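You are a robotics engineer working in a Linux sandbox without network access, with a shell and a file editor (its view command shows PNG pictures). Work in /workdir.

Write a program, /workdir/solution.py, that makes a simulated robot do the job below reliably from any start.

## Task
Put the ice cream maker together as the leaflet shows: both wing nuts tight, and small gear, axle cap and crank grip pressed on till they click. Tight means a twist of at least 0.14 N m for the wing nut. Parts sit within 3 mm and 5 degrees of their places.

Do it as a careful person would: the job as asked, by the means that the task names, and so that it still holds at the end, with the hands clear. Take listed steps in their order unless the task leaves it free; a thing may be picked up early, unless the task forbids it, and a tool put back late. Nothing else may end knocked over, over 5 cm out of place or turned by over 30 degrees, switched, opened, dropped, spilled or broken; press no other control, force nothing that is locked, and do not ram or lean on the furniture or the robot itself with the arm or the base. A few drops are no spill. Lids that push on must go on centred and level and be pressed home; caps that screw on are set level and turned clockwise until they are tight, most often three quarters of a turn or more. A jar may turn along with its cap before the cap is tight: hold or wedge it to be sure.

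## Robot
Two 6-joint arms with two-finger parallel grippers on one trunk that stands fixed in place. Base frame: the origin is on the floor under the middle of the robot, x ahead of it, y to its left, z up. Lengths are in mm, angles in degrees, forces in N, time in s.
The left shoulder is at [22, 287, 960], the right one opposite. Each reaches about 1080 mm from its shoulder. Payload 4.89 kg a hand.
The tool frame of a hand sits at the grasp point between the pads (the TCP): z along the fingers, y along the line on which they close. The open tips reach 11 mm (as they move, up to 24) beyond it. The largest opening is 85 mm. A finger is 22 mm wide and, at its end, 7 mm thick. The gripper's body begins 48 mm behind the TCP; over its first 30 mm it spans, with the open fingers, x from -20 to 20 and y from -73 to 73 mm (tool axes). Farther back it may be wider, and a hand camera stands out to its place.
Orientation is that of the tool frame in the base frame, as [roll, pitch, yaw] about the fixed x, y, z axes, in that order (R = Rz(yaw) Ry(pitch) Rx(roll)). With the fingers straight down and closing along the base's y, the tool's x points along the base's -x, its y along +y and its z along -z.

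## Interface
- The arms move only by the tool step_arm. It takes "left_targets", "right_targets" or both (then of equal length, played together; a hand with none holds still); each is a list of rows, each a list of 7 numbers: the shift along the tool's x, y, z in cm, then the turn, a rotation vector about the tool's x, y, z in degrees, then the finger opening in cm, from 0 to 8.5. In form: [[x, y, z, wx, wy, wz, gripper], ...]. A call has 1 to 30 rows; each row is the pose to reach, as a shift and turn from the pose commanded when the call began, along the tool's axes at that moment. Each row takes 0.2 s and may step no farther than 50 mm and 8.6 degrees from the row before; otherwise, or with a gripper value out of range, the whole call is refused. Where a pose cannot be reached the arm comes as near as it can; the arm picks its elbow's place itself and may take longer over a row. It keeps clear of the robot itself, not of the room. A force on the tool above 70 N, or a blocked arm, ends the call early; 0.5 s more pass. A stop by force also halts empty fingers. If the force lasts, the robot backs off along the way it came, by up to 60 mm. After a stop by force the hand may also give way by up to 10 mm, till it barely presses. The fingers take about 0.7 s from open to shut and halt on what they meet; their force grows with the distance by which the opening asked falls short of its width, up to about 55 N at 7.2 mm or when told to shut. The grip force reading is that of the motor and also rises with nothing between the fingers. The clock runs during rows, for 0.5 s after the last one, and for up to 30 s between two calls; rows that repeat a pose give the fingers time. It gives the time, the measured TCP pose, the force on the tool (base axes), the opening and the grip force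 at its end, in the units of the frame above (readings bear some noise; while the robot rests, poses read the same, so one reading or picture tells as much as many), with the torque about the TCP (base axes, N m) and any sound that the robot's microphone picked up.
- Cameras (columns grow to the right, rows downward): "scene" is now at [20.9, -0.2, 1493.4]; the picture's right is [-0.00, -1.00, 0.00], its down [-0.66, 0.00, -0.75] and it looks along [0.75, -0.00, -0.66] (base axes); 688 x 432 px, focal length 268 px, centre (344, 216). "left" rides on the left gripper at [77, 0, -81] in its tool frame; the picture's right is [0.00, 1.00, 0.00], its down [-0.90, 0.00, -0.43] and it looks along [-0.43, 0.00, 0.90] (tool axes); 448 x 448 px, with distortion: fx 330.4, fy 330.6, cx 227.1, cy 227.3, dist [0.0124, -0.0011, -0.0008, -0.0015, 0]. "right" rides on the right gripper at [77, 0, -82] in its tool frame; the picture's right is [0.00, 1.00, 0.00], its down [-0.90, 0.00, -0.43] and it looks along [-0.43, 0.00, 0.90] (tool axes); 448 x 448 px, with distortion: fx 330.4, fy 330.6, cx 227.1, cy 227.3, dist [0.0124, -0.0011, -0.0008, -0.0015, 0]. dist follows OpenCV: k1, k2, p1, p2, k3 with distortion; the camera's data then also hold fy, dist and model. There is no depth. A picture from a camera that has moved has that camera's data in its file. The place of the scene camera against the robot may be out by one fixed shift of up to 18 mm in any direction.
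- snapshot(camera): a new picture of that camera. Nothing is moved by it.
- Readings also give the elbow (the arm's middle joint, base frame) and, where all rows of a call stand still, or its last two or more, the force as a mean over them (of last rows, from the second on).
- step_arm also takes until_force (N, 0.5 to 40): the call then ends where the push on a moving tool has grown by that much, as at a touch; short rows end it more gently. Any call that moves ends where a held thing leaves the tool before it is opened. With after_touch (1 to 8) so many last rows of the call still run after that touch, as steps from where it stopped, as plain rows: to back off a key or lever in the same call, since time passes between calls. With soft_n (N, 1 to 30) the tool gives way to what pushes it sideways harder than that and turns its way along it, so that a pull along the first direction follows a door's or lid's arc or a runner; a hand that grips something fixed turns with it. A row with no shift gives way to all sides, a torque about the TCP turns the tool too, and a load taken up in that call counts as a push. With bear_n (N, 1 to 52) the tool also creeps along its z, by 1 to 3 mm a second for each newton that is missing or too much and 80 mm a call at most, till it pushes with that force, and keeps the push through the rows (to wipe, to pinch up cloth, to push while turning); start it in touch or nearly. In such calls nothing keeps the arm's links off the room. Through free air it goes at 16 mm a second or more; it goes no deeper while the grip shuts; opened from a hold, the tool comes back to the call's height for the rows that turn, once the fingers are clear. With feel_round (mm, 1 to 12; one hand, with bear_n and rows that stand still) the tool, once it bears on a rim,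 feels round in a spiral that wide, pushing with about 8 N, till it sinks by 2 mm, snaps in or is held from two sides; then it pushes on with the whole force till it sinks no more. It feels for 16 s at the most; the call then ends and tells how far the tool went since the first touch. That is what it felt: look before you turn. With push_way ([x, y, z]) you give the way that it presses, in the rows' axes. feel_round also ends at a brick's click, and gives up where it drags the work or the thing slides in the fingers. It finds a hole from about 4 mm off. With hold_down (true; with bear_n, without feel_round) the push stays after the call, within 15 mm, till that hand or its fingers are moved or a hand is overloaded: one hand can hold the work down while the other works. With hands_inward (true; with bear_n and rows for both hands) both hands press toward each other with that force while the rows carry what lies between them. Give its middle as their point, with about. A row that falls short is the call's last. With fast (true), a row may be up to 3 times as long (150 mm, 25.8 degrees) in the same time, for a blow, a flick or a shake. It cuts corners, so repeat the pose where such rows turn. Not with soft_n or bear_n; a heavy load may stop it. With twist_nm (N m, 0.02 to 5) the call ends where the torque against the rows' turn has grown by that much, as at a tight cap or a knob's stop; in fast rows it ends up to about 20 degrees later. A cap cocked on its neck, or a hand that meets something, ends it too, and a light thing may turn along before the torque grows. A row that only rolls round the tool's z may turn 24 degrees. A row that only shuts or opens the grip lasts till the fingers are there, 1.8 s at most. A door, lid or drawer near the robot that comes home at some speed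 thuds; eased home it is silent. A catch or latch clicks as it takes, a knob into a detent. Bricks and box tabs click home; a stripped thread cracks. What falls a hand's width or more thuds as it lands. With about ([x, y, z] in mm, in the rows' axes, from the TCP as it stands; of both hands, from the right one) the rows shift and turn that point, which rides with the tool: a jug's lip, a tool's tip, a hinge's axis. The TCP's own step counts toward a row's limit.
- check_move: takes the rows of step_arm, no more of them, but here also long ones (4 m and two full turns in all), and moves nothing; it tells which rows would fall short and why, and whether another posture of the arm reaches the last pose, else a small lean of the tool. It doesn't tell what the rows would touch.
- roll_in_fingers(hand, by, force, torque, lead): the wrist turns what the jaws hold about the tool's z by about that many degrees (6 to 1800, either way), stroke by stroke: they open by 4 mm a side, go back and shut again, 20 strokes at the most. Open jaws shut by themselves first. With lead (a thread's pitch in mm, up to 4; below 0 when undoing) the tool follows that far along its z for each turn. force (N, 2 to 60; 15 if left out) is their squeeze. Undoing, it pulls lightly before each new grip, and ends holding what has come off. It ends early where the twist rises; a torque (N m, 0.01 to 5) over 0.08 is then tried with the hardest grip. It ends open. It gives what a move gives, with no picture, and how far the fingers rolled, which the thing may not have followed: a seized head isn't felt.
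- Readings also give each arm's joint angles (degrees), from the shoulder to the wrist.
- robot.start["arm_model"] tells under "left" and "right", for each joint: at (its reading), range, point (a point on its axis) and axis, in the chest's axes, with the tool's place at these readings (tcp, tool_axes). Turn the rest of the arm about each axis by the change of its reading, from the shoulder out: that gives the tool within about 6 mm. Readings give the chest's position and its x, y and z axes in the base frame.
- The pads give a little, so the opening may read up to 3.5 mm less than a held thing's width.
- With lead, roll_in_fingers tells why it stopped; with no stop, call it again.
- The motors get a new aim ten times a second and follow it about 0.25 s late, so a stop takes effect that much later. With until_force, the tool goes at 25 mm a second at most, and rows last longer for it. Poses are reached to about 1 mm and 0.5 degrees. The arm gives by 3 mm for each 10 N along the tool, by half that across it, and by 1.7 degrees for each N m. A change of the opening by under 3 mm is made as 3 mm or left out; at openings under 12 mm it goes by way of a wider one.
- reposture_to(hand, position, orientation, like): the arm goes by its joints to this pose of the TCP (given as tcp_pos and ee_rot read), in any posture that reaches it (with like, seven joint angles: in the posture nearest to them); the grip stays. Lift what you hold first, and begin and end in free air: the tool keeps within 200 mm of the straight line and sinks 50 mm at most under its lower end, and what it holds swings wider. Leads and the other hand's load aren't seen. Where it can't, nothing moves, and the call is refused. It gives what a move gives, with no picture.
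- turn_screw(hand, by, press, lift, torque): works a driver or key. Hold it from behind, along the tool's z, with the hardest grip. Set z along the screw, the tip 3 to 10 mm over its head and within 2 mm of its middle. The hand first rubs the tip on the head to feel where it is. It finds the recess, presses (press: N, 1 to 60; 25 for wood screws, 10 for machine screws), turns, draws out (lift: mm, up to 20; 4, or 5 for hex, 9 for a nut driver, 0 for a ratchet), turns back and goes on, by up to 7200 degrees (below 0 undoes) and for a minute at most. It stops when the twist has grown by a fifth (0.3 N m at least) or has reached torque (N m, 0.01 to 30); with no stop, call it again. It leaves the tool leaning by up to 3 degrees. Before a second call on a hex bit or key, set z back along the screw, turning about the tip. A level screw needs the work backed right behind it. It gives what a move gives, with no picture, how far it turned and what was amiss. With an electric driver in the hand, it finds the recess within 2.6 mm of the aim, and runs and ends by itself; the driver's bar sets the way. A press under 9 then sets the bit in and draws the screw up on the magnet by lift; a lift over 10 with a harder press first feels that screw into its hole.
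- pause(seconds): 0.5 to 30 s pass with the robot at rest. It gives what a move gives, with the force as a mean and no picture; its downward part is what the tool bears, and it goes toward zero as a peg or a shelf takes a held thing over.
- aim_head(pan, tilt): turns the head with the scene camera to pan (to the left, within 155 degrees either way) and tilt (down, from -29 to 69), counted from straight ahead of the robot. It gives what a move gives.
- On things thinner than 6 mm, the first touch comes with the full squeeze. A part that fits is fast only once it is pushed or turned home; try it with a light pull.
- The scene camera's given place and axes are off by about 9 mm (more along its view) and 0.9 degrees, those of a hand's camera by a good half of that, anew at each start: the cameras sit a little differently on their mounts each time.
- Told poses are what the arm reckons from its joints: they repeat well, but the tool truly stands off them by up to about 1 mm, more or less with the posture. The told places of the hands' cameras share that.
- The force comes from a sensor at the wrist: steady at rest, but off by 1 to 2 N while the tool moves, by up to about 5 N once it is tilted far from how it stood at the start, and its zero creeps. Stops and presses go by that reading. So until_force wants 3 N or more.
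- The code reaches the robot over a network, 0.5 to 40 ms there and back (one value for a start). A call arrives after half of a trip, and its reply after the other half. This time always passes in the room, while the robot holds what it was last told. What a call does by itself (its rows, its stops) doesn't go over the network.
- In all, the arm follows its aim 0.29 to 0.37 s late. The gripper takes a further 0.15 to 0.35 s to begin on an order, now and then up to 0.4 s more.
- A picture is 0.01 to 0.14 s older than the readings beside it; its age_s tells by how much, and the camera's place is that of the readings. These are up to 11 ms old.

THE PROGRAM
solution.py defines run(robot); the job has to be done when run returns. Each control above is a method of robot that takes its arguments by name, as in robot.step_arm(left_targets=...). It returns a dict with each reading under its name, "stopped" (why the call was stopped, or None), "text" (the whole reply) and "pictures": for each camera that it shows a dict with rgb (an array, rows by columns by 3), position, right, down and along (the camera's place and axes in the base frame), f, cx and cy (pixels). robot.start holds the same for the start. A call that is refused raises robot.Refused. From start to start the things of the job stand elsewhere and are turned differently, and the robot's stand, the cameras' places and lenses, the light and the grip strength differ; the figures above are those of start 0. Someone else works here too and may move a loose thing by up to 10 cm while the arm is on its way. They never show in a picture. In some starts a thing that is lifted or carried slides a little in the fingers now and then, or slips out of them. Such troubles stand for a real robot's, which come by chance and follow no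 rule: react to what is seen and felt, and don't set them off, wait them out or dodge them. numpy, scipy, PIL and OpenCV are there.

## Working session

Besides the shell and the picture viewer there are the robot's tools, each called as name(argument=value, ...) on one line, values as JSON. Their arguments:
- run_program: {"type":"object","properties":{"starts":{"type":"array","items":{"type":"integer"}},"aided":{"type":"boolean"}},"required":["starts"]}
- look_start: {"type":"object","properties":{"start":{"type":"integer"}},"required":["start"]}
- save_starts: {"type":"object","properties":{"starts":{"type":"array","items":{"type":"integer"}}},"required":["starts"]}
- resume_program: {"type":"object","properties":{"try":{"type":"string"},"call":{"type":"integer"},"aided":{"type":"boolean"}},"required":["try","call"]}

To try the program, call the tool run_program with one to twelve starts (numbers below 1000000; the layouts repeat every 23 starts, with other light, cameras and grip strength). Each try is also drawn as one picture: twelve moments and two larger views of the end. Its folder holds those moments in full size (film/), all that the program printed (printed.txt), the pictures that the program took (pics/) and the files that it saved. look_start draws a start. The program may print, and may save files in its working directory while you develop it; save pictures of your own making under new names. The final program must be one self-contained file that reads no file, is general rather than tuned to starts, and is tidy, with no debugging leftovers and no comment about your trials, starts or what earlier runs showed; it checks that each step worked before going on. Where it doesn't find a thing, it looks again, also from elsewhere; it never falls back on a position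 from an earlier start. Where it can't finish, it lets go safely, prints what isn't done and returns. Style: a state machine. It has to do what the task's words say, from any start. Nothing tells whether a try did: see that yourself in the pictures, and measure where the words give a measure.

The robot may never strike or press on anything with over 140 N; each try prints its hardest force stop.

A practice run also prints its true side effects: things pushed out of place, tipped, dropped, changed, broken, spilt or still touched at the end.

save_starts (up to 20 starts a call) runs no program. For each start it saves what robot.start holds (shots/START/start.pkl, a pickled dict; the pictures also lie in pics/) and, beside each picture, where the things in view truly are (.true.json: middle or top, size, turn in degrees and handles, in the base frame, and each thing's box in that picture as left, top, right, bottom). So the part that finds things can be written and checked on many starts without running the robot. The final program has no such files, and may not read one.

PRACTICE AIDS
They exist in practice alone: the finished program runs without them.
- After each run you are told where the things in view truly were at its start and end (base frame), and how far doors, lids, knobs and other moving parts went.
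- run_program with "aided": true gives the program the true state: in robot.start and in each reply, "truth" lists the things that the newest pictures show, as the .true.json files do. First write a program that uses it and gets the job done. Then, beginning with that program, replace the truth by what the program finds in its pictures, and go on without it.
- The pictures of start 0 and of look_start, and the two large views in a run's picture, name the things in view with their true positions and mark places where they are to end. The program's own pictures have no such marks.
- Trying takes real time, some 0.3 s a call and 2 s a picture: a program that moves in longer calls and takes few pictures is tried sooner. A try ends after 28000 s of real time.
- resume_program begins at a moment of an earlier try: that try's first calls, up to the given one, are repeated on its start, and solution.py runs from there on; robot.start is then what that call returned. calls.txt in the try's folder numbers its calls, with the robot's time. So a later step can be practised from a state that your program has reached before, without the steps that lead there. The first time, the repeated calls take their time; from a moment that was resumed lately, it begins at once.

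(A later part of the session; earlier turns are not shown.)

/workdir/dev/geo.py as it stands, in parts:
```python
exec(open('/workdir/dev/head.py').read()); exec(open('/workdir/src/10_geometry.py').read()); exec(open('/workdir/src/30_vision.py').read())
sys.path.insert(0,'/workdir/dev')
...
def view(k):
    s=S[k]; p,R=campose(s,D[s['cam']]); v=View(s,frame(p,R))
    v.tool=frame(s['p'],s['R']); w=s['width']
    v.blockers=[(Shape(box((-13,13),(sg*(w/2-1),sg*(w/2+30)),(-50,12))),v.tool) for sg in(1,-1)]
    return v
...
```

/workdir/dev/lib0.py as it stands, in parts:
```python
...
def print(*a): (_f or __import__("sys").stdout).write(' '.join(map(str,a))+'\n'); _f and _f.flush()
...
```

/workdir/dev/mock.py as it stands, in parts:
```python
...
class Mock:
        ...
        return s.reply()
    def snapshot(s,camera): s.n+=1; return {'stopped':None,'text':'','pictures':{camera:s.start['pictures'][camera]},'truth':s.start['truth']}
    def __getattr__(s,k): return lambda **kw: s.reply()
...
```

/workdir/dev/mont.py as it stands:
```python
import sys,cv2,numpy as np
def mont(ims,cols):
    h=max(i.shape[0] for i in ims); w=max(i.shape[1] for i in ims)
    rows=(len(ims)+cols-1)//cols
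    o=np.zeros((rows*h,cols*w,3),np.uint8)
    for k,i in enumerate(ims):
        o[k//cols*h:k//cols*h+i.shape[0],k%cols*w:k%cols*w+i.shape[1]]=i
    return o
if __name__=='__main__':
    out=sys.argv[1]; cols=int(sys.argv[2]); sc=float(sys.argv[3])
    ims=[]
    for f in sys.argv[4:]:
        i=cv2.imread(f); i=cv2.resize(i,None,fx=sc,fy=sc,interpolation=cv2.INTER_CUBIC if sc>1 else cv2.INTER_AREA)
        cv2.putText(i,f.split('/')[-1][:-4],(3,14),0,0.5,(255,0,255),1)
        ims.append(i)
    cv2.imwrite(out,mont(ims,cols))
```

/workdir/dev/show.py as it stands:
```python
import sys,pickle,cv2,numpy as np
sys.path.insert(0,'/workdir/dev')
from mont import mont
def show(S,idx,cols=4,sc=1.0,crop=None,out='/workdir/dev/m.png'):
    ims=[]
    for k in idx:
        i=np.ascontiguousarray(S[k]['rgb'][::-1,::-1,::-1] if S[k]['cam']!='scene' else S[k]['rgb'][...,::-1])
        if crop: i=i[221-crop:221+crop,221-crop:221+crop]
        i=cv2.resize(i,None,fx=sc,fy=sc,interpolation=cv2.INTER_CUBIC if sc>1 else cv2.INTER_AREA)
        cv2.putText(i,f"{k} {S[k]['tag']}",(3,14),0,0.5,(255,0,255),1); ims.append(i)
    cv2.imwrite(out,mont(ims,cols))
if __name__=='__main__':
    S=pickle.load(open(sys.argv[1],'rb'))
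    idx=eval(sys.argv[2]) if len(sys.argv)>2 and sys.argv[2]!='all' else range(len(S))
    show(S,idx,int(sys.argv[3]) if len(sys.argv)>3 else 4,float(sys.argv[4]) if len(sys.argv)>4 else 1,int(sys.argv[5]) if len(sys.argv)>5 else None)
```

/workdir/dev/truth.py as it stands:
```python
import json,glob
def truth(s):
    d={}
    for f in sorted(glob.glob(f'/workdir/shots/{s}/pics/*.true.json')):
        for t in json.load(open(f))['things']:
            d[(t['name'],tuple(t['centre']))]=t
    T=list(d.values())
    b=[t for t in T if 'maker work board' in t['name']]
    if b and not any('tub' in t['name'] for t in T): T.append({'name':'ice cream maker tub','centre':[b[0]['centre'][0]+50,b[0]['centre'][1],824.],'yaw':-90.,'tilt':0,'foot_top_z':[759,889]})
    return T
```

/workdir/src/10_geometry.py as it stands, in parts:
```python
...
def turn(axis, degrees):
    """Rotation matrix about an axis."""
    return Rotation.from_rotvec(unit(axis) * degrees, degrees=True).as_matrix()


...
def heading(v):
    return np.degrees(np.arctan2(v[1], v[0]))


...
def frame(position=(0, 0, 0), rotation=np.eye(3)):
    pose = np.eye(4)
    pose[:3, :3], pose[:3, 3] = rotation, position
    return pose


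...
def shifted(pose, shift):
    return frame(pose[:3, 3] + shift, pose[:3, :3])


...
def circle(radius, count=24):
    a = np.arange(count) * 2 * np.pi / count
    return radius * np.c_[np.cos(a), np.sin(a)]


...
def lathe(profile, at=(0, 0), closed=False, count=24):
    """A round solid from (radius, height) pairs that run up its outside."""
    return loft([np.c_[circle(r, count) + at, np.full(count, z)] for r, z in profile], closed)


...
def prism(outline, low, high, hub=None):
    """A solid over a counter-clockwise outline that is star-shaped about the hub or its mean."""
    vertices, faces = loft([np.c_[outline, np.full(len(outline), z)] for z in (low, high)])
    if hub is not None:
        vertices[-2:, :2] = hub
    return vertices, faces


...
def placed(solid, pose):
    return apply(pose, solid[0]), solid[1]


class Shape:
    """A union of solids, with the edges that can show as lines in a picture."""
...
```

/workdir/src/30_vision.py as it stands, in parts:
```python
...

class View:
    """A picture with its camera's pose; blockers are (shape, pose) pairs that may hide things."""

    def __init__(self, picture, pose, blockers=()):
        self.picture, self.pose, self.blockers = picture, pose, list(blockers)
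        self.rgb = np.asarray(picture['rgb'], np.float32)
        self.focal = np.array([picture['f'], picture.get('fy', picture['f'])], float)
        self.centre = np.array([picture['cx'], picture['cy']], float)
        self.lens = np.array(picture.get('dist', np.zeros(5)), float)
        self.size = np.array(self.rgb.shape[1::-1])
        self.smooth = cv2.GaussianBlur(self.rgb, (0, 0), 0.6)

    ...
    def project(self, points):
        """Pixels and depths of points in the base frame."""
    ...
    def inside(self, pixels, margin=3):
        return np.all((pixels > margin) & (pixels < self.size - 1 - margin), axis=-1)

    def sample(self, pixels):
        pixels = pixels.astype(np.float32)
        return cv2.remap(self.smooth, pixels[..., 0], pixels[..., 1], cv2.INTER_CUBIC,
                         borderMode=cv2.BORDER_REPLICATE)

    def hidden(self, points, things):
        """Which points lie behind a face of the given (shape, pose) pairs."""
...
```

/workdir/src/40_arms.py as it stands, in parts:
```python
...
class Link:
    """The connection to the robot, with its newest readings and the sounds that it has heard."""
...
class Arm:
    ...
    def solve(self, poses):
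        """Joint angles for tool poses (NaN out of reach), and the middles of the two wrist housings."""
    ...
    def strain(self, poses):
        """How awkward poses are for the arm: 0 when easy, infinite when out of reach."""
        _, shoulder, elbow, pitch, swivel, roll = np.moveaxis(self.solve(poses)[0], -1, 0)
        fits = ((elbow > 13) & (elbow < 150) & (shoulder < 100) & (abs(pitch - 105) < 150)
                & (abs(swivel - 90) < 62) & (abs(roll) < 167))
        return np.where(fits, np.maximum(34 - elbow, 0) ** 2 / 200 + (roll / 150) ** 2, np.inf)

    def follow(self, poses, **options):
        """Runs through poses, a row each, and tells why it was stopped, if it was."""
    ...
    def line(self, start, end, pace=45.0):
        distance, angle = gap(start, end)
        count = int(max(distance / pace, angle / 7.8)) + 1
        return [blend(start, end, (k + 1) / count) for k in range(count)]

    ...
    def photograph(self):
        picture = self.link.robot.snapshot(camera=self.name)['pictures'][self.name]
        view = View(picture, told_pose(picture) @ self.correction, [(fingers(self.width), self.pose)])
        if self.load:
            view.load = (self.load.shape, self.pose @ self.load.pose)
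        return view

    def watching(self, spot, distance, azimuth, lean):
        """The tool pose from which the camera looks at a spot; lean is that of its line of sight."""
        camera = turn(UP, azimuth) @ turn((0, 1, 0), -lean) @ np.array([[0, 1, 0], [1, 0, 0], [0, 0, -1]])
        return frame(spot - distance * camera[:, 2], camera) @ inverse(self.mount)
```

```bash
cd /workdir && cat > src/20_shapes.py <<'E'
# ---------------------------------------------------------------- the shapes of things
# Each stands as in the finished machine, its origin at its foot; the studs lie along y.

STUD_Y, AXLE_X, PIN_X = 73.5, 57.0, 31.0
BOARD_HALF, BOARD_HEIGHT = np.array([150.0, 420.0]), 9.0
WING = [(6, 0.6), (12.3, 4.1), (16.7, 12.8), (15.5, 15.8), (13.3, 17.9), (8, 15.2), (5.2, 8.5)]


def tube(outside, bore, count=24):
    return lathe(outside + [(bore, outside[-1][1]), (bore, outside[0][1])], closed=True, count=count)


def post(radius, low, high, at=(0, 0)):
    return lathe([(radius, low), (radius, high - 1), (radius - 1, high)], at, count=16)


def cog(count, root, tip, widths, phase=0.0):
    flank = np.c_[np.linspace(root, tip, 3), widths]
    tooth = np.vstack([flank * (1, -1), flank[::-1]])
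    return prism(np.vstack([tooth @ turn(UP, phase + 360 * k / count)[:2, :2].T for k in range(count)]), 0, 10)


def both_ends(*solids):
    return [*solids, *[placed(solid, frame(rotation=turn(UP, 180))) for solid in solids]]


def fingertip(width):
    """How far the fingers reach beyond the tool's point at an opening."""
    return 24 - 13 * ((width - 10) / 75) ** 2


def fingers(width):
    inner, tip = width / 2 - 0.6, fingertip(width) + 0.6
    side = [(inner, tip), (inner, -48), (inner + 30, -48), (inner + 15, tip - 36), (inner + 14.5, tip - 8),
            (inner + 8.5, tip)]
    edgewise = np.array([[0, 0, 1], [1, 0, 0], [0, 1, 0]])
    return Shape(*both_ends(placed(prism(side, -11.8, 11.8), frame(rotation=edgewise))))


BOARD = Shape(box((-150, 150), (-420, 420), (-BOARD_HEIGHT, 0)))
TUB = Shape(lathe([(71.6, 0), (78, 79), (69, 79), (63.5, 12)], count=48), tube([(47.5, 12), (47.5, 20)], 44.5, 48),
            *both_ends(box((-26.7, 26.7), (66.6, 82.3), (102.6, 107.5)), rod(3, 107.5, 130, (0, STUD_Y)),
                       box((-11, 11), (68, 81), (79, 102.6))))
CAN = Shape(lathe([(42.5, 0), (42.5, 78), (41, 78), (41, 3)], count=48), tube([(8.4, 3), (8.4, 8)], 6))
DASHER = Shape(post(4.8, 0, 121), *[box((-2, 2), (-36.5, 36.5), z) for z in ((5, 14), (29.5, 38), (53, 61.5))],
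               *both_ends(box((-2, 2), (28.5, 36.5), (5, 61.5))))
COVER = Shape(tube([(40, 0), (40, 5), (44.3, 5), (44.3, 6.6), (11.5, 11.5), (11.5, 22)], 5, 48))
BRIDGE = Shape(prism([(-14, -87.7), (14, -87.7), (14, -20), (64.8, -12.5), (69.8, -7.8), (69.8, 7.8), (64.8, 12.5),
                      (14, 20), (14, 87.7), (-14, 87.7)], 0, 8.7, (0, 0)),
               *both_ends(box((14, 26.7), (63, 87.7), (0, 8.7)), box((-26.7, -14), (63, 87.7), (0, 8.7)),
                          rod(3.3, 0, 8.7, (0, STUD_Y))),
               rod(8.2, 0, 8.7), post(4.7, 8.7, 39, (AXLE_X, 0)))
NUT = Shape(tube([(7, 0), (7, 8.2)], 3, 16),
            *both_ends(placed(prism(WING, -1.35, 1.35), frame(rotation=turn((1, 0, 0), 90)))))
BUSH = Shape(tube([(8, 0), (8, 7), (12, 7), (12, 17)], 5.1))
SPACER = Shape(tube([(12, 0), (12, 9)], 5.2))
GEAR = Shape(cog(10, 11.35, 17.75, (2.2, 2.1, 0.8)), rod(5, 0, 10))
WHEEL = Shape(cog(28, 38.4, 44.7, (2.73, 2.14, 0.75), 180 / 28), rod(5, 0, 10),
              *[rod(6.7, 0, 10, at) for at in circle(24, 6)[1:]], post(3.9, 10, 30, (PIN_X, 0)))
CAP = Shape(lathe([(9.1, 0), (9.1, 12.5), (5.5, 15.5)]))
GRIP = Shape(lathe([(8.5, 0), (7.8, 8), (10.7, 21), (11.3, 27), (9.5, 33), (4.5, 36)]), rod(4, 0, 10))
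E
python - <<'E'
import re
s=open('/workdir/src/30_vision.py').read()
s=s.replace('''class View:
    """A picture''','''def told_pose(picture):
    left, _, right = np.linalg.svd(np.c_[picture['right'], picture['down'], picture['along']])
    return frame(picture['position'], left @ right)


class View:
    """A picture''')
s=s.replace("self.picture, self.pose, self.blockers = picture, pose, list(blockers)","self.picture, self.pose, self.blockers, self.load = picture, pose, list(blockers), None")
open('/workdir/src/30_vision.py','w').write(s)
E
cat > dev/ns.py <<'E'
"""exec this: loads the program's pieces (with DEV lines) into the namespace."""
import sys,glob,pickle,time,os,json
sys.path.insert(0,'/workdir/dev')
for _f in sorted(glob.glob('/workdir/src/*.py')): exec(compile(open(_f).read(),_f,'exec'))
from mont import mont
np.set_printoptions(suppress=True,precision=2,linewidth=160)
def log(*a): print(*a)
E
cat > /tmp/t.py <<'E'
exec(open('/workdir/dev/ns.py').read())
class R: start=pickle.load(open('/workdir/shots/0/start.pkl','rb'))
L=Link(R); a=Arm(L,'left'); pic=R.start['pictures']['left']
X,Y=np.meshgrid(np.arange(610,1031,20.),np.arange(-30,600,20.)); G=np.c_[X.ravel(),Y.ravel(),np.full(X.size,759)]
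def cover(v):
    T=a.watching(np.array([v[0],v[1],759.]),*v[2:]); s=a.strain(T)
    V=View(pic,T@a.mount,[(fingers(85),T)]); px,d=V.project(G); r=G-V.eye; dist=np.linalg.norm(r,axis=1)
    ok=V.inside(px,20)&(dist<520)&(-r[:,2]/dist>np.cos(np.radians(52))); ok[ok]=~V.hidden(G[ok],V.blockers)
    return ok,s,T
views=[(760,480,350,-5,12),(880,470,360,-40,25),(720,330,360,45,18),(900,290,380,5,33),(730,110,350,-10,15),(890,110,370,-55,25),(850,20,300,-15,38)]
C=0
for v in views:
    ok,s,T=cover(v); C=C+ok; print(v,s,T[:3,3],a.solve(T)[0])
print('\n'.join(''.join(map(str,r)) for r in C.reshape(X.shape).T[::-1,::-1]))
for s in range(0,40,3):
    d=pickle.load(open(f'/workdir/shots/{s}/start.pkl','rb')); print(s,list(d['pictures']),d['left_tcp_pos'],d['right_tcp_pos'],d['left_ee_rot'],d['chest position'],d['chest axes'][0],d['pictures']['left']['f'],d['left_width'])
E
python /tmp/t.py
```

```text
(760, 480, 350, -5, 12) 0.016541676108970824 [ 743.17  481.08 1004.25] [-14.75  34.87  62.02  84.11  94.53 -19.29]
(880, 470, 360, -40, 25) 0.14599932700499751 [ 821.66  518.44 1003.23] [-17.26  39.17  57.24  96.1   90.46 -57.31]
(720, 330, 360, 45, 18) 0.07723623048417398 [ 688.1   297.55 1010.65] [-3.01 22.68 80.86 97.92 84.95 41.69]
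(900, 290, 380, 5, 33) 0.0014392288301705242 [ 780.52  279.16 1007.08] [  0.79  29.87  74.07 111.35  90.74   5.69]
(730, 110, 350, -10, 15) 0.0007784662456510949 [ 700.71  114.77 1003.03] [14.31 36.46 59.78 85.72 89.2   4.19]
(890, 110, 370, -55, 25) 0.09813995281618153 [ 843.77  175.35 1012.3 ] [  8.06  48.92  38.79  87.32  90.39 -46.99]
(850, 20, 300, -15, 38) 0.0005931871226342099 [761.15  43.41 932.64] [ 18.79  39.39  71.69 123.51  90.8    3.65]
11111112222222223222222111121111
22222112222322233333222112221111
22322223344433343333333333221111
22333334444443443343333344443221
22233444444444433354344444443333
22234444444454433345444444433333
22244444444455333334444444433333
22334444444454433334544444433333
22334444444444543334554444433333
23333444444443533334554444333333
33333444444443443434455444333333
33333344444443466655455544333333
33333344444444556554455544333333
33333344444444555444455553333333
33333334444444554444455554333333
12233334444444544344455554333333
11223333444443444334443344433333
11122333444322332223333333223322
11112233332222332222333332211111
11111333322222332222233311111111
12222223222222332222222111111111
11122222222222322222221111111111
0 ['scene', 'right', 'left'] [542.6, 142.1, 1111.5] [470.5, -382.1, 1064.1] [-180.0, 0.0, -180.0] [-0.1, -0.0, 960.0] [1.0, -0.0004, 0.0] 330.4 85.3
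3 ['scene', 'right', 'left'] [556.1, 69.5, 1085.2] [539.9, -333.7, 1088.0] [180.0, 0.0, 180.0] [0.0, 0.1, 960.0] [1.0, 0.0, 0.0] 330.4 85.2
6 ['scene', 'right', 'left'] [531.5, 178.7, 1068.2] [623.5, -321.6, 1082.0] [-180.0, 0.0, 179.9] [0.1, 0.0, 960.1] [1.0, -0.0004, 0.0] 330.4 85.1
9 ['scene', 'right', 'left'] [551.2, 100.6, 1037.8] [582.9, -453.1, 1104.9] [180.0, 0.1, -180.0] [0.0, 0.1, 960.0] [1.0, 0.0, 0.0] 330.4 85.2
12 ['scene', 'right', 'left'] [593.8, 102.8, 1036.0] [521.4, -290.5, 1083.3] [-180.0, 0.0, 180.0] [0.2, 0.1, 960.0] [1.0, 0.0, 0.0] 330.4 85.2
15 ['scene', 'right', 'left'] [565.2, 254.0, 1115.9] [526.6, -190.4, 1103.8] [-179.9, 0.0, 179.9] [-0.2, 0.1, 960.1] [1.0, -0.0004, 0.0] 330.4 85.2
18 ['scene', 'right', 'left'] [528.2, 187.9, 1121.3] [544.1, -252.6, 1038.6] [180.0, 0.0, 180.0] [0.1, 0.0, 959.9] [1.0, -0.0004, 0.0] 330.4 85.1
21 ['scene', 'right', 'left'] [546.9, 124.2, 1127.5] [581.6, -299.9, 1108.1] [-179.9, 0.1, 180.0] [0.1, -0.1, 960.0] [1.0, -0.0004, 0.0] 330.4 85.1
24 ['scene', 'right', 'left'] [544.6, 132.6, 1027.4] [537.6, -299.2, 1068.5] [-180.0, 0.1, -180.0] [-0.0, 0.1, 960.0] [1.0, 0.0, 0.0] 330.4 85.1
27 ['scene', 'right', 'left'] [543.9, 135.2, 1105.5] [522.2, -309.9, 1042.3] [180.0, 0.0, 180.0] [0.0, -0.0, 960.0] [1.0, 0.0, 0.0] 330.4 85.1
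30 ['scene', 'right', 'left'] [623.9, 232.1, 1070.8] [559.3, -371.7, 1084.6] [-180.0, -0.1, 180.0] [-0.0, 0.2, 959.9] [1.0, -0.0004, 0.0] 330.4 85.1
33 ['scene', 'right', 'left'] [653.8, 255.3, 1046.2] [542.2, -240.9, 1043.6] [180.0, 0.0, 180.0] [-0.0, -0.0, 959.9] [1.0, -0.0004, 0.0] 330.4 85.1
36 ['scene', 'right', 'left'] [590.5, 174.9, 1054.0] [638.0, -292.2, 1080.7] [-180.0, 0.0, 180.0] [-0.0, 0.1, 960.1] [1.0, -0.0004, 0.0] 330.4 85.2
39 ['scene', 'right', 'left'] [546.2, 126.0, 1107.2] [458.6, -398.9, 1092.2] [180.0, 0.0, -180.0] [0.1, 0.1, 959.9] [1.0, 0.0, 0.0] 330.4 85.2
```

```bash
cd /workdir && cat > /tmp/e.py <<'E'
import pickle
SURVEY=[(760,480,350,-5,12),(880,470,360,-40,25),(720,330,360,45,18),(900,290,380,5,33),(730,110,350,-10,15),(890,110,370,-55,25),(850,20,340,-15,42)]
class Spy:
    def __init__(s,r): s.r=r; s.start=r.start; s.truth=None
    def step_arm(s,**k): return s.r.step_arm(**k)
    def snapshot(s,**k):
        o=s.r.snapshot(**k); s.truth=o.get('truth'); return o
def run(robot):
    spy=Spy(robot); L=Link(spy); A={h:Arm(L,h) for h in('left','right')}; S=[]
    def go(a,T):
        p=a.pose; path=[]; hi=max(p[2,3],T[2,3],950)
        u=shifted(p,UP*(hi-p[2,3])) if p[2,3]<940 else p; v=shifted(T,UP*(hi-T[2,3])) if T[2,3]<940 else T
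        arc=a.arc(u,v)
        if arc is None: return False
        a.follow((a.line(p,u) if u is not p else [])+arc+(a.line(v,T) if v is not T else [])+[T]*2); return True
    def shot(a,tag):
        v=a.photograph(); S.append(dict(v.picture,cam=a.name,tag=tag,tool=a.pose,width=a.width,truth=spy.truth))
    try:
        for h in ('right','left') if False else ('left','right'):
            a=A[h]; s=a.side
            if h=='left': go(A['right'],frame((560,-420,1030),DOWNWARD))
            for x,y,d,az,lean in SURVEY[::-1]:
                go(a,a.watching(np.array([x,s*y,759.]),d,s*az,lean)); shot(a,'survey')
            T={}
            for q in S:
                for t in q['truth'] or []:
                    k=t['name'] if 'nut' not in t['name'] else ([k for k in T if 'nut' in k and np.linalg.norm(np.subtract(T[k]['centre'],t['centre']))<25]+['nut%d'%len(T)])[0]
                    T[k]=t
            tall=[(t['centre'],r) for k,t in T.items() for n,r in(('tub',190),('dasher',130),('cream can',140)) if n in k]
            for k,t in T.items():
                if not((h=='left' and ('nut' in k or (t['tilt']>5 and k.endswith(('bush','cover','spacer'))))) or (h=='right' and ('grip' in k or (t['tilt']>5 and k.endswith(('small gear','bridge')))))): continue
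                c=np.array(t['centre'],float); az0=heading(c-a.base)
                for daz,lean in((-35,28),(35,32)):
                    for d in (200+80*('bridge' in k),320):
                        P=a.watching(c,d,az0+daz,lean)
                        if np.isfinite(a.strain(P)) and (d>300 or all(np.linalg.norm(P[:2,3]-q[:2])>r for q,r in tall)):
                            if go(a,P): shot(a,k)
                            break
            if h=='left': go(a,frame((560,420,1030),DOWNWARD))
    finally:
        pickle.dump(S,open('shots.pkl','wb'))
E
cat src/00* src/10* src/20* src/30* src/40* /tmp/e.py > solution.py
sed -i "s/return {'stopped':None,'text':'','pictures':{camera/return {'stopped':None,'text':'','pictures':{camera/" dev/mock.py
for s in 0 2 8 13; do python dev/mock.py $s; done
```

```text
calls 44 time 59.3
calls 42 time 55.6
calls 46 time 64.4
calls 42 time 55.8
```

run_program(starts=[46,48,54], aided=true)

```text
start 46: the program crashed; ended at 64 s after 44 calls; force stops 0; side effects: none; picture: runs/017_start46/film.png
truly, at the start (base frame, mm): cream can middle [835.0, 101.0, 798.0], turned 164.0 degrees; dasher middle [725.0, 120.0, 820.0], turned -90.0 degrees; can cover middle [903.0, 271.0, 770.0], turned 144.0 degrees; gear bridge middle [934.0, -296.0, 781.0], turned -104.0 degrees; flanged bush middle [807.0, 339.0, 767.0], turned -130.0 degrees; wheel spacer middle [760.0, 231.0, 763.0], turned -123.0 degrees; crank wheel middle [730.0, -208.0, 774.0], turned 116.0 degrees; wing nut middle [671.0, 358.0, 766.0], turned 107.0 degrees; small gear middle [776.0, -403.0, 764.0], turned -1.0 degrees; axle cap middle [676.0, -308.0, 767.0], turned -26.0 degrees; crank grip middle [729.0, -387.0, 770.0], turned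 -90.0 degrees; ice cream maker work board middle [790.0, -50.0, 774.0], turned -90.0 degrees; ice cream maker tub middle [840.0, -50.0, 824.0], turned -90.0 degrees
truly, at the end (base frame, mm): cream can middle [835.0, 101.0, 798.0], turned 164.0 degrees; dasher middle [725.0, 120.0, 820.0], turned -90.0 degrees; can cover middle [903.0, 271.0, 770.0], turned 144.0 degrees; gear bridge middle [934.0, -296.0, 781.0], turned -104.0 degrees; flanged bush middle [807.0, 339.0, 767.0], turned -130.0 degrees; wheel spacer middle [760.0, 231.0, 763.0], turned -123.0 degrees; crank wheel middle [730.0, -208.0, 774.0], turned 116.0 degrees; wing nut middle [963.0, 86.0, 757.0], turned -134.0 degrees; wing nut middle [671.0, 358.0, 766.0], turned 107.0 degrees; small gear middle [776.0, -403.0, 764.0], turned -1.0 degrees; axle cap middle [676.0, -308.0, 767.0], turned -26.0 degrees; crank grip middle [729.0, -387.0, 770.0], turned -90.0 degrees; ice cream maker work board middle [790.0, -50.0, 774.0], turned -90.0 degrees; ice cream maker tub middle [840.0, -50.0, 824.0], turned -90.0 degrees; kitchen scale middle [1000.0, -655.0, 769.0], turned -90.0 degrees
truly, parts that move: salad spinner crank turns from 0 (shut) to 360 (open) degrees: 0 at the start, 0 to 0 on the way, 0 at the end; kitchen scale tare button slides from 0 (shut) to 2 (open) mm: -0 at the start, -0 to -0 on the way, -0 at the end
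Traceback (most recent call last):
  File "solution.py", line 526, in run
    if not((h=='left' and ('nut' in k or (t['tilt']>5 and k.endswith(('bush','cover','spacer'))))) or (h=='right' and ('grip' in k or (t['tilt']>5 and k.endswith(('small gear','bridge')))))): continue
                                                                                                                                       ~^^^^^^^^
KeyError: 'tilt'

start 48: the program ran to its end; ended at 61 s after 42 calls; force stops 0; side effects: none; picture: runs/017_start48/film.png
truly, at the start (base frame, mm): cream can middle [920.0, 70.0, 798.0], turned -90.0 degrees; dasher middle [775.0, 70.0, 820.0], turned -90.0 degrees; can cover middle [920.0, 190.0, 770.0], turned -90.0 degrees; gear bridge middle [931.0, -355.0, 786.0], turned 103.0 degrees; flanged bush middle [897.0, 278.0, 767.0], turned -171.0 degrees; wheel spacer middle [800.0, 315.0, 763.0], turned 24.0 degrees; crank wheel middle [765.0, -280.0, 774.0], turned -90.0 degrees; wing nut middle [730.0, 109.0, 766.0], turned -151.0 degrees; wing nut middle [664.0, 291.0, 756.0], turned 34.0 degrees; small gear middle [812.0, -361.0, 764.0], turned -62.0 degrees; axle cap middle [730.0, -385.0, 767.0], turned -90.0 degrees; crank grip middle [760.0, -455.0, 777.0], turned -90.0 degrees
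truly, at the end (base frame, mm): cream can middle [920.0, 70.0, 798.0], turned -90.0 degrees; dasher middle [775.0, 70.0, 820.0], turned -90.0 degrees; can cover middle [920.0, 190.0, 770.0], turned -90.0 degrees; gear bridge middle [931.0, -355.0, 786.0], turned 103.0 degrees; flanged bush middle [897.0, 278.0, 767.0], turned -171.0 degrees; wheel spacer middle [800.0, 315.0, 763.0], turned 24.0 degrees; crank wheel middle [765.0, -280.0, 774.0], turned -90.0 degrees; wing nut middle [730.0, 109.0, 766.0], turned -151.0 degrees; wing nut middle [664.0, 291.0, 756.0], turned 34.0 degrees; small gear middle [812.0, -361.0, 764.0], turned -62.0 degrees; axle cap middle [730.0, -385.0, 767.0], turned -90.0 degrees; crank grip middle [760.0, -455.0, 777.0], turned -90.0 degrees; drying arm middle [817.0, -345.0, 521.0], turned 0.0 degrees; ice cream maker work board middle [840.0, -100.0, 774.0], turned -90.0 degrees; ice cream maker tub middle [890.0, -100.0, 824.0], turned -90.0 degrees; kitchen scale middle [1050.0, -705.0, 769.0], turned -90.0 degrees

start 54: the program crashed; ended at 69 s after 46 calls; force stops 0; side effects: none; picture: runs/017_start54/film.png
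truly, at the start (base frame, mm): cream can middle [964.0, 231.0, 798.0], turned 69.0 degrees; dasher middle [775.0, 220.0, 820.0], turned -90.0 degrees; can cover middle [827.0, 473.0, 769.0], turned 179.0 degrees; gear bridge middle [952.0, -245.0, 781.0], turned -163.0 degrees; flanged bush middle [887.0, 338.0, 767.0], turned -13.0 degrees; wheel spacer middle [931.0, 379.0, 763.0], turned 44.0 degrees; crank wheel middle [738.0, -1.0, 774.0], turned 121.0 degrees; wing nut middle [826.0, 204.0, 766.0], turned -111.0 degrees; wing nut middle [681.0, 417.0, 758.0], turned -80.0 degrees; small gear middle [887.0, -332.0, 764.0], turned 109.0 degrees; axle cap middle [714.0, -216.0, 767.0], turned -14.0 degrees; crank grip middle [771.0, -268.0, 770.0], turned -46.0 degrees; ice cream maker work board middle [840.0, 50.0, 774.0], turned -90.0 degrees; ice cream maker tub middle [890.0, 50.0, 824.0], turned -90.0 degrees
truly, at the end (base frame, mm): cream can middle [964.0, 231.0, 798.0], turned 69.0 degrees; dasher middle [775.0, 220.0, 820.0], turned -90.0 degrees; can cover middle [827.0, 473.0, 769.0], turned 179.0 degrees; gear bridge middle [952.0, -245.0, 781.0], turned -163.0 degrees; flanged bush middle [887.0, 338.0, 767.0], turned -13.0 degrees; crank wheel middle [738.0, -1.0, 774.0], turned 121.0 degrees; wing nut middle [681.0, 417.0, 758.0], turned -80.0 degrees; small gear middle [887.0, -332.0, 764.0], turned 109.0 degrees; axle cap middle [714.0, -216.0, 767.0], turned -14.0 degrees; crank grip middle [771.0, -268.0, 770.0], turned -46.0 degrees; ice cream maker work board middle [840.0, 50.0, 774.0], turned -90.0 degrees; drying arm middle [817.0, -195.0, 521.0], turned 0.0 degrees; ice cream maker tub middle [890.0, 50.0, 824.0], turned -90.0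 degrees; kitchen scale middle [1050.0, -555.0, 769.0], turned -90.0 degrees
truly, parts that move: salad spinner crank turns from 0 (shut) to 360 (open) degrees: 0 at the start, 0 to 0 on the way, 0 at the end; kitchen scale tare button slides from 0 (shut) to 2 (open) mm: -0 at the start, -0 to -0 on the way, -0 at the end
Traceback (most recent call last):
  File "solution.py", line 526, in run
    if not((h=='left' and ('nut' in k or (t['tilt']>5 and k.endswith(('bush','cover','spacer'))))) or (h=='right' and ('grip' in k or (t['tilt']>5 and k.endswith(('small gear','bridge')))))): continue
                                                                                                                                       ~^^^^^^^^
KeyError: 'tilt'
```

```bash
cd /workdir && sed -i "s/t\['tilt'\]>5/t.get('tilt',0)>5/g" /tmp/e.py && cat src/00* src/10* src/20* src/30* src/40* /tmp/e.py > solution.py && python dev/show.py runs/017_start48/shots.pkl all 5 0.75
```

```text
(no output)
```

View /workdir/dev/m.png

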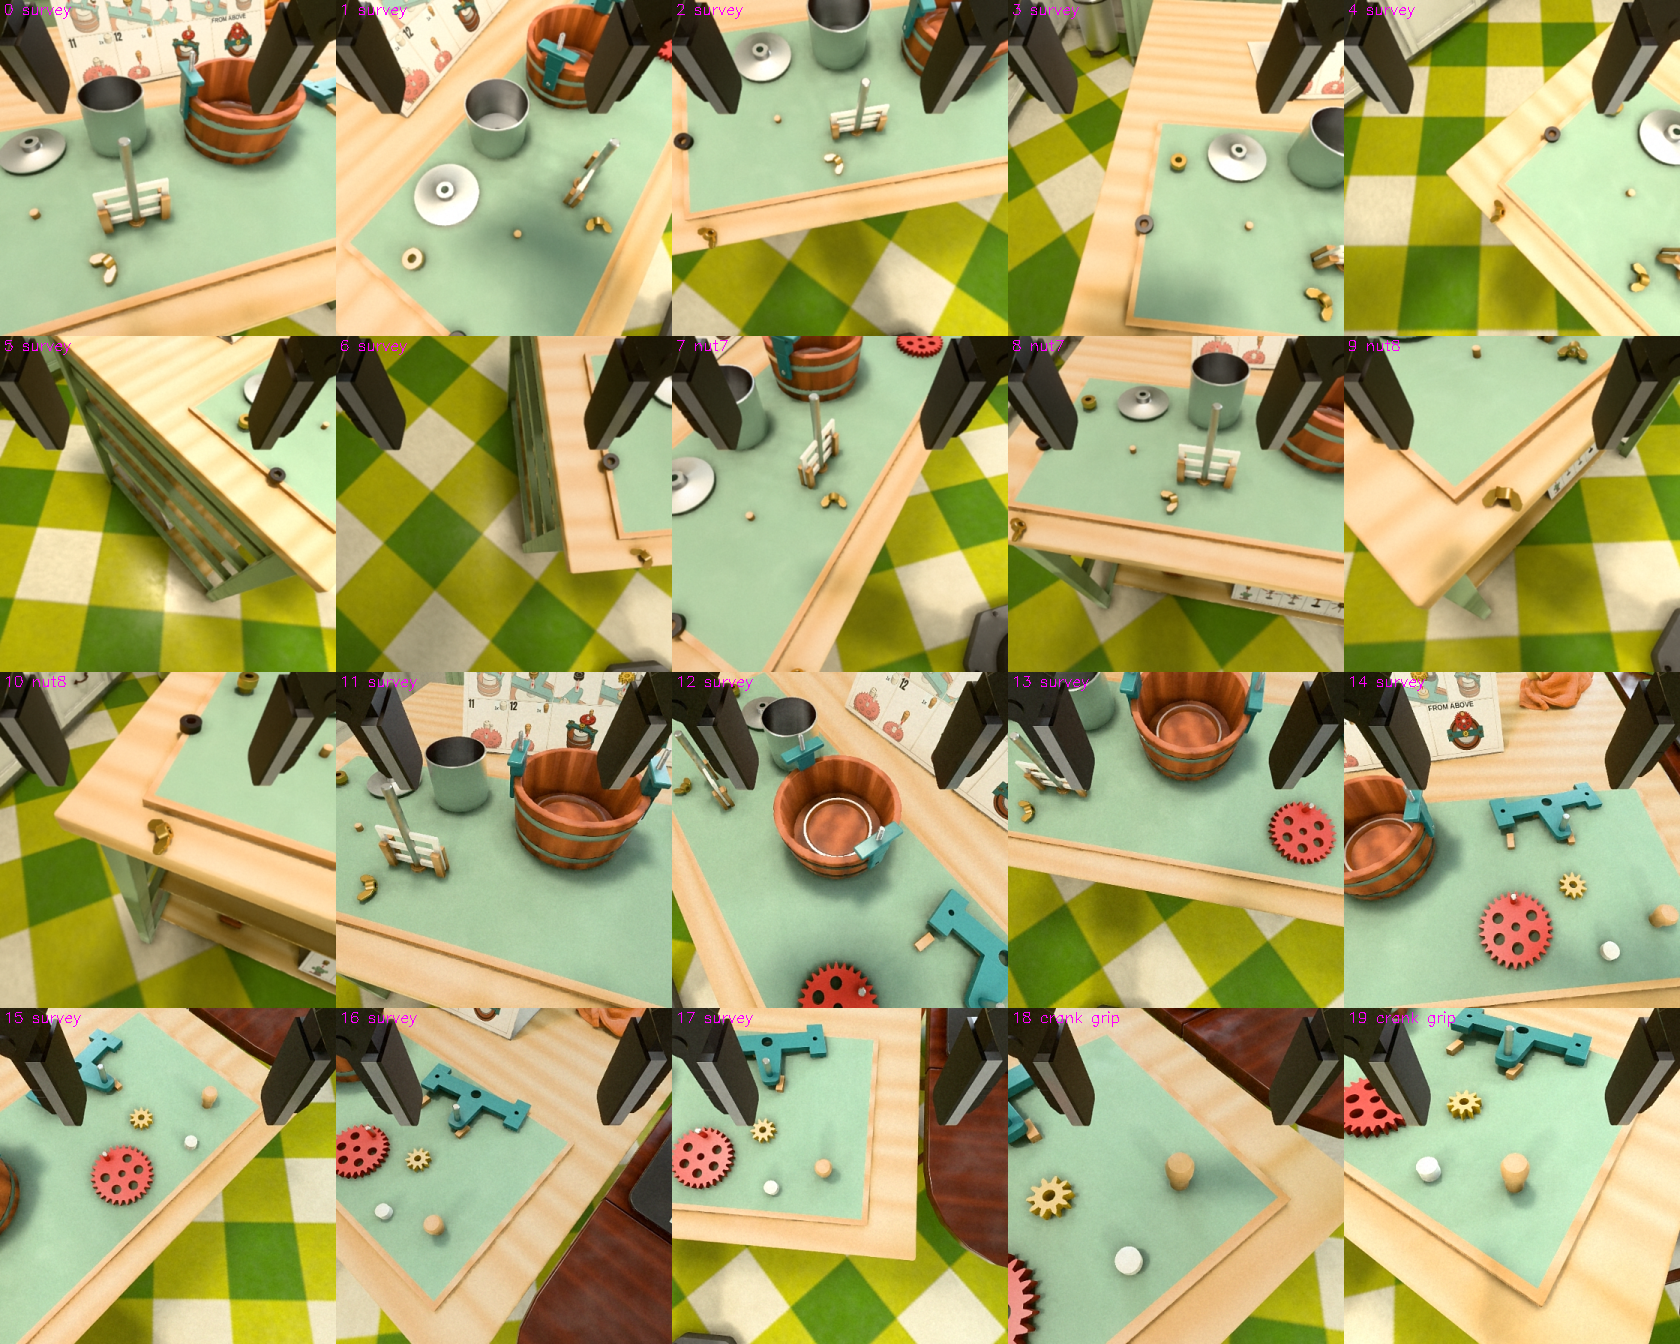

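```bash
cd /workdir && cat > /tmp/t.py <<'E'
exec(open('/workdir/dev/ns.py').read())
from truth import truth
def spot_board(view):
    x, y = np.meshgrid(np.arange(400, 1250, 10.0), np.arange(-800, 800, 10.0), indexing='ij')
    ground = np.stack([x, y, np.full(x.shape, 759)], -1)
    red, green, blue = np.moveaxis(view.sample(view.project(ground)[0]) + 5, -1, 0)
    mat = ((green > red) & (green > blue) & (blue > 0.6 * green) & (green > 60)).astype(np.float32)
    inner, outer = (cv2.boxFilter(mat, -1, size, normalize=False) for size in ((83, 29), (91, 37)))
    best = np.unravel_index(np.argmax(2 * inner - outer), mat.shape)
    return ground[best], inner[best] / (83 * 29)
for s in range(40):
    d=pickle.load(open(f'/workdir/shots/{s}/start.pkl','rb')); p=d['pictures']['scene']
    c,q=spot_board(View(p,told_pose(p))); t=[t for t in truth(s) if 'dasher' in t['name']][0]['centre']
    print(s,(c[:2]-t[:2]-[65,-170]).round(),round(q,2),end=' | ')
class R: start=pickle.load(open('/workdir/shots/0/start.pkl','rb'))
L=Link(R); a=Arm(L,'left'); pic=R.start['pictures']['left']
X,Y=np.meshgrid(np.arange(-190,200,20.),np.arange(-30,520,20.)); G=np.c_[X.ravel(),Y.ravel(),np.full(X.size,759)]
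views=[(50,10,340,-15,44),(90,90,370,-55,28),(-70,110,350,-10,15),(100,260,380,5,36),(-70,290,360,45,18),(70,400,360,-40,25),(-40,410,350,-5,12)]
C=0;print()
for v in views:
    T=a.watching(np.array([v[0],v[1],759.]),*v[2:]); V=View(pic,T@a.mount,[(fingers(85),T)]); px,d=V.project(G); r=G-V.eye; dist=np.linalg.norm(r,axis=1)
    ok=V.inside(px,20)&(dist<520)&(-r[:,2]/dist>np.cos(np.radians(52))); ok[ok]=~V.hidden(G[ok],V.blockers); C=C+ok
    print(v,T[:3,3],[round(float(a.strain(shifted(T,(bx,by,0)))),1) for bx in(790,850) for by in(-110,110)])
print('\n'.join(''.join(map(str,r)) for r in C.reshape(X.shape).T[::-1,::-1]))
E
python /tmp/t.py
```

```text
0 [  0. -10.] 0.74 | 1 [50.  0.] 0.69 | 2 [10. 10.] 0.82 | 3 [10.  0.] 0.69 | 4 [20. 20.] 0.71 | 5 [ 10. -10.] 0.78 | 6 [30.  0.] 0.74 | 7 [-10.  20.] 0.71 | 8 [10.  0.] 0.7 | 9 [-10. -10.] 0.66 | 10 [ 30. -10.] 0.72 | 11 [10. 10.] 0.73 | 12 [ 180. -200.] 0.04 | 13 [30. 20.] 0.76 | 14 [0. 0.] 0.71 | 15 [ 30. -10.] 0.74 | 16 [ 30. -30.] 0.74 | 17 [ 10. -10.] 0.75 | 18 [ 30. -30.] 0.81 | 19 [-10.   0.] 0.67 | 20 [40. 10.] 0.7 | 21 [ 20. -20.] 0.63 | 22 [60. 10.] 0.75 | 23 [10.  0.] 0.72 | 24 [  0. -20.] 0.68 | 25 [ 30. -10.] 0.77 | 26 [40.  0.] 0.7 | 27 [  0. -20.] 0.73 | 28 [30. 20.] 0.74 | 29 [-20.  10.] 0.62 | 30 [0. 0.] 0.79 | 31 [20. 10.] 0.69 | 32 [-10.   0.] 0.69 | 33 [20.  0.] 0.72 | 34 [ 10. -10.] 0.76 | 35 [40.  0.] 0.77 | 36 [40. 10.] 0.75 | 37 [30.  0.] 0.74 | 38 [30.  0.] 0.76 | 39 [10.  0.] 0.77 | 
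(50, 10, 340, -15, 44) [-82.74  45.17 950.85] [0.0, 0.0, 0.0, 0.0]
(90, 90, 370, -55, 28) [  36.23  166.12 1007.76] [0.1, 0.1, inf, 0.1]
(-70, 110, 350, -10, 15) [ -99.29  114.77 1003.03] [0.0, 0.0, 0.4, 0.0]
(100, 260, 380, 5, 36) [ -32.25  248.04 1000.46] [0.0, 0.0, 0.0, 0.0]
(-70, 290, 360, 45, 18) [-101.9   257.55 1010.65] [0.1, 0.1, 0.1, 0.1]
(70, 400, 360, -40, 25) [  11.66  448.44 1003.23] [0.1, 0.2, 0.1, 0.2]
(-40, 410, 350, -5, 12) [ -56.83  411.08 1004.25] [0.0, 0.0, 0.0, 0.0]
2222334444334454443333222211
2333444444444454543333333221
3334444444544454544333333222
3344444445544434554344444222
2444444445554435665444444333
3444444444555435555444443333
3344444444655445555544443333
3344444444555444565554443333
3334444444555434655554443333
3334444444556565655555433333
3333444444555666766555533333
3333444444555566665555533333
3333344444555566455555443333
2233344444555555455555444333
1223344444555444455544443333
1122334443443333233344433322
1112333333433333233333212222
1122333332333332223321111112
2222233322333332222211111111
1222222222333332222111111111
```

```bash
cd /workdir && cat > /tmp/t.py <<'E'
exec(open('/workdir/dev/ns.py').read())
from truth import truth
def spot_board(view):
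    x, y = np.meshgrid(np.arange(400, 1250, 10.0), np.arange(-800, 800, 10.0), indexing='ij')
    ground = np.stack([x, y, np.full(x.shape, 759)], -1)
    red, green, blue = np.moveaxis(np.log(np.maximum(view.sample(view.project(ground)[0]), 0) + 10), -1, 0)
    mat = np.clip(green - red, -0.2, 0.2) - np.clip(green - blue - 0.3, 0, 0.4)
    inner, outer = (cv2.boxFilter(mat, -1, size, normalize=False) for size in ((83, 29), (91, 37)))
    contrast = inner / (83 * 29) - (outer - inner) / (91 * 37 - 83 * 29)
    best = np.unravel_index(np.argmax(contrast), mat.shape)
    return ground[best], contrast[best]
for s in range(40):
    d=pickle.load(open(f'/workdir/shots/{s}/start.pkl','rb')); p=d['pictures']['scene']
    c,q=spot_board(View(p,told_pose(p))); t=[t for t in truth(s) if 'dasher' in t['name']][0]['centre']
    print(s,(c[:2]-t[:2]-[65,-170]).round(),round(q,2),end=' | ')
ims=[cv2.imread(f'/workdir/shots/{s}/pics/000_scene.png')[100:330,190:530] for s in (1,12,22,29,21,9)]
cv2.imwrite('dev/m.png',cv2.resize(mont(ims,3),None,fx=1.5,fy=1.5))
E
python /tmp/t.py
```

```text
0 [  0. -10.] 0.22 | 1 [ 40. -80.] 0.19 | 2 [10. 10.] 0.26 | 3 [ 0. 10.] 0.2 | 4 [10. 20.] 0.24 | 5 [ 10. -80.] 0.24 | 6 [20. 90.] 0.23 | 7 [-10.  30.] 0.26 | 8 [10. 10.] 0.22 | 9 [-20. -10.] 0.27 | 10 [ 30. -10.] 0.23 | 11 [10. 10.] 0.29 | 12 [ 30. -10.] 0.23 | 13 [30. 50.] 0.23 | 14 [ 0. 10.] 0.24 | 15 [20.  0.] 0.29 | 16 [ 30. -30.] 0.21 | 17 [  0. -10.] 0.28 | 18 [ 20. -20.] 0.26 | 19 [ 0. 10.] 0.24 | 20 [ 40. -70.] 0.2 | 21 [ 10. -10.] 0.21 | 22 [50. 10.] 0.29 | 23 [0. 0.] 0.25 | 24 [  0. -90.] 0.23 | 25 [ 20. -90.] 0.22 | 26 [40. 20.] 0.25 | 27 [  0. -20.] 0.28 | 28 [ 30. -50.] 0.24 | 29 [-20.  90.] 0.2 | 30 [-10.   0.] 0.29 | 31 [ 20. -60.] 0.24 | 32 [-10.   0.] 0.26 | 33 [10. 10.] 0.26 | 34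 [10.  0.] 0.27 | 35 [40.  0.] 0.25 | 36 [40. 10.] 0.26 | 37 [20. 10.] 0.27 | 38 [30.  0.] 0.2 | 39 [10.  0.] 0.19 | 
```

View /workdir/dev/m.png

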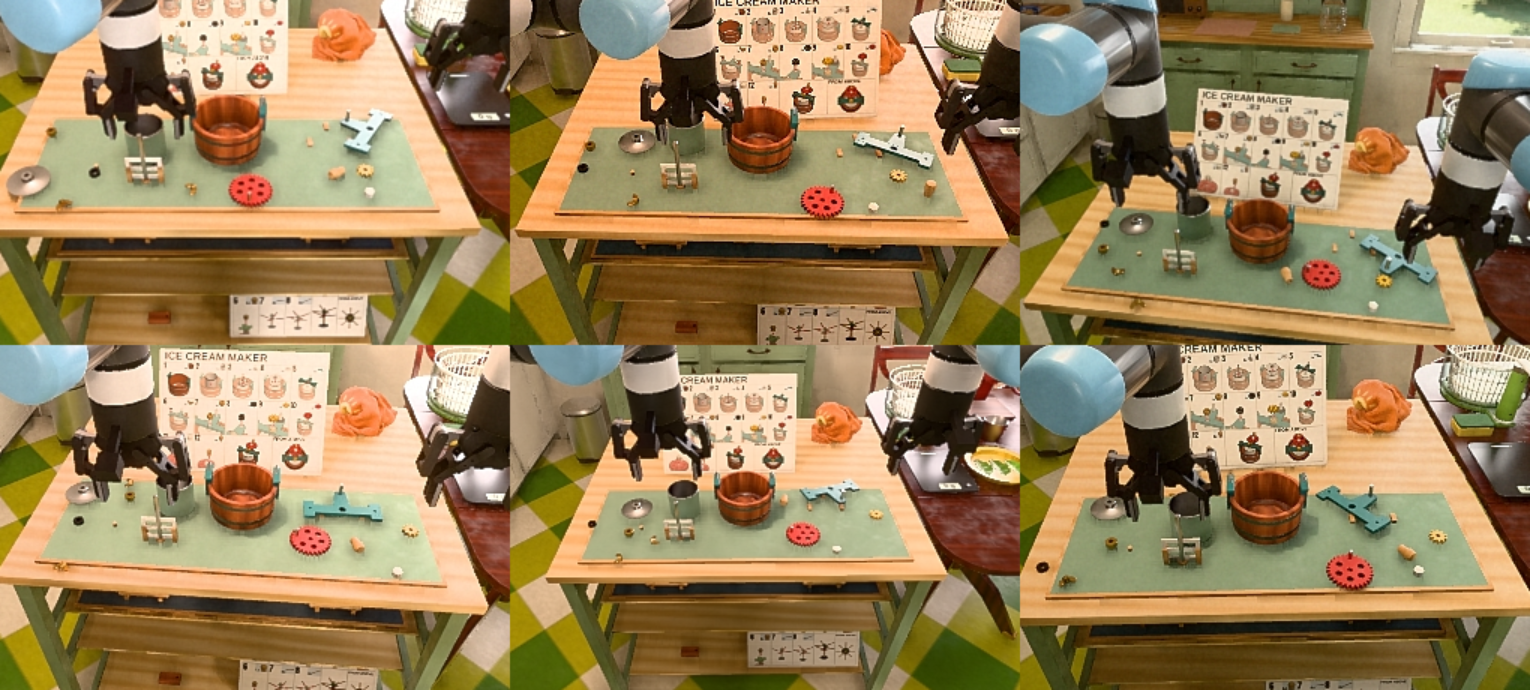

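```bash
cd /workdir && cat > /tmp/t.py <<'E'
exec(open('/workdir/dev/ns.py').read())
from truth import truth
def spot_board(view):
    x, y = np.meshgrid(np.arange(400, 1250, 10.0), np.arange(-800, 800, 10.0), indexing='ij')
    ground = np.stack([x, y, np.full(x.shape, 759)], -1)
    colours = np.maximum(view.sample(view.project(ground)[0]), 0) + 10
    red, green, blue = np.moveaxis(np.log(colours / (view.rgb.mean((0, 1)) + 10)), -1, 0)
    mat = ((green - red > 0.05) & (green - blue < 0.2)).astype(np.float32)
    inner, outer = (cv2.boxFilter(mat, -1, size, normalize=False) for size in ((83, 29), (91, 37)))
    best = np.unravel_index(np.argmax(2 * inner - outer), mat.shape)
    return ground[best], inner[best] / (83 * 29)
for s in range(40):
    d=pickle.load(open(f'/workdir/shots/{s}/start.pkl','rb')); p=d['pictures']['scene']
    c,q=spot_board(View(p,told_pose(p))); t=[t for t in truth(s) if 'dasher' in t['name']][0]['centre']
    print(s,(c[:2]-t[:2]-[65,-170]).round(),round(q,2),end=' | ')
E
python /tmp/t.py
```

```text
0 [  0. -10.] 0.75 | 1 [ 40. -10.] 0.78 | 2 [10. 10.] 0.78 | 3 [0. 0.] 0.73 | 4 [20. 20.] 0.76 | 5 [ 10. -10.] 0.79 | 6 [30.  0.] 0.78 | 7 [-10.  20.] 0.76 | 8 [10. 10.] 0.74 | 9 [-20. -10.] 0.72 | 10 [ 30. -10.] 0.75 | 11 [10. 10.] 0.76 | 12 [ 40. -10.] 0.74 | 13 [40. 10.] 0.81 | 14 [ 0. 10.] 0.73 | 15 [ 30. -10.] 0.74 | 16 [ 30. -30.] 0.79 | 17 [ 10. -10.] 0.77 | 18 [ 30. -30.] 0.79 | 19 [-10.   0.] 0.74 | 20 [40.  0.] 0.8 | 21 [ 20. -10.] 0.73 | 22 [60. 10.] 0.76 | 23 [10.  0.] 0.74 | 24 [  0. -20.] 0.71 | 25 [ 30. -10.] 0.74 | 26 [40.  0.] 0.76 | 27 [  0. -20.] 0.77 | 28 [30. 20.] 0.78 | 29 [-10.  10.] 0.75 | 30 [  0. -10.] 0.76 | 31 [20. 10.] 0.71 | 32 [-10.   0.] 0.73 | 33 [20.  0.] 0.73 | 34 [ 10. -10.] 0.77 | 35 [40.  0.] 0.79 | 36 [40.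 10.] 0.77 | 37 [30.  0.] 0.77 | 38 [30.  0.] 0.78 | 39 [10.  0.] 0.77 | 
```

```bash
cd /workdir && python - <<'E'
s=open('/tmp/e.py').read()
s=s.replace(s[s.index('SURVEY='):s.index('class Spy')],'''SURVEY=[(35,10,340,-15,44),(75,90,370,-55,28),(-85,110,350,-10,15),(85,260,380,5,36),(-85,290,360,45,18),(55,400,360,-40,25),(-55,410,350,-5,12)]
def spot_board(view):
    x, y = np.meshgrid(np.arange(400, 1250, 10.0), np.arange(-800, 800, 10.0), indexing='ij')
    ground = np.stack([x, y, np.full(x.shape, 759)], -1)
    colours = np.maximum(view.sample(view.project(ground)[0]), 0) + 10
    red, green, blue = np.moveaxis(np.log(colours / (view.rgb.mean((0, 1)) + 10)), -1, 0)
    mat = ((green - red > 0.05) & (green - blue < 0.2)).astype(np.float32)
    inner, outer = (cv2.boxFilter(mat, -1, size, normalize=False) for size in ((83, 29), (91, 37)))
    best = np.unravel_index(np.argmax(2 * inner - outer), mat.shape)
    return ground[best], inner[best] / (83 * 29)
''')
s=s.replace('''            for x,y,d,az,lean in SURVEY[::-1]:
                go(a,a.watching(np.array([x,s*y,759.]),d,s*az,lean)); shot(a,'survey')''','''            p=robot.start['pictures']['scene']; mid=spot_board(View(p,told_pose(p)))[0]
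            for x,y,d,az,lean in SURVEY:
                P=a.watching(mid+(x,s*y,0),d,s*az,lean)
                while not np.isfinite(a.strain(P)): P=shifted(P,(-15,0,0))
                go(a,P); shot(a,'survey')''')
open('/tmp/e.py','w').write(s)
E
cp /tmp/e.py dev/collect.py; cat src/00* src/10* src/20* src/30* src/40* /tmp/e.py > solution.py; for s in 0 2 8 13 22; do python dev/mock.py $s; done
```

```text
calls 44 time 58.5
calls 42 time 55.4
calls 46 time 64.2
calls 42 time 55.0
calls 42 time 59.4
```

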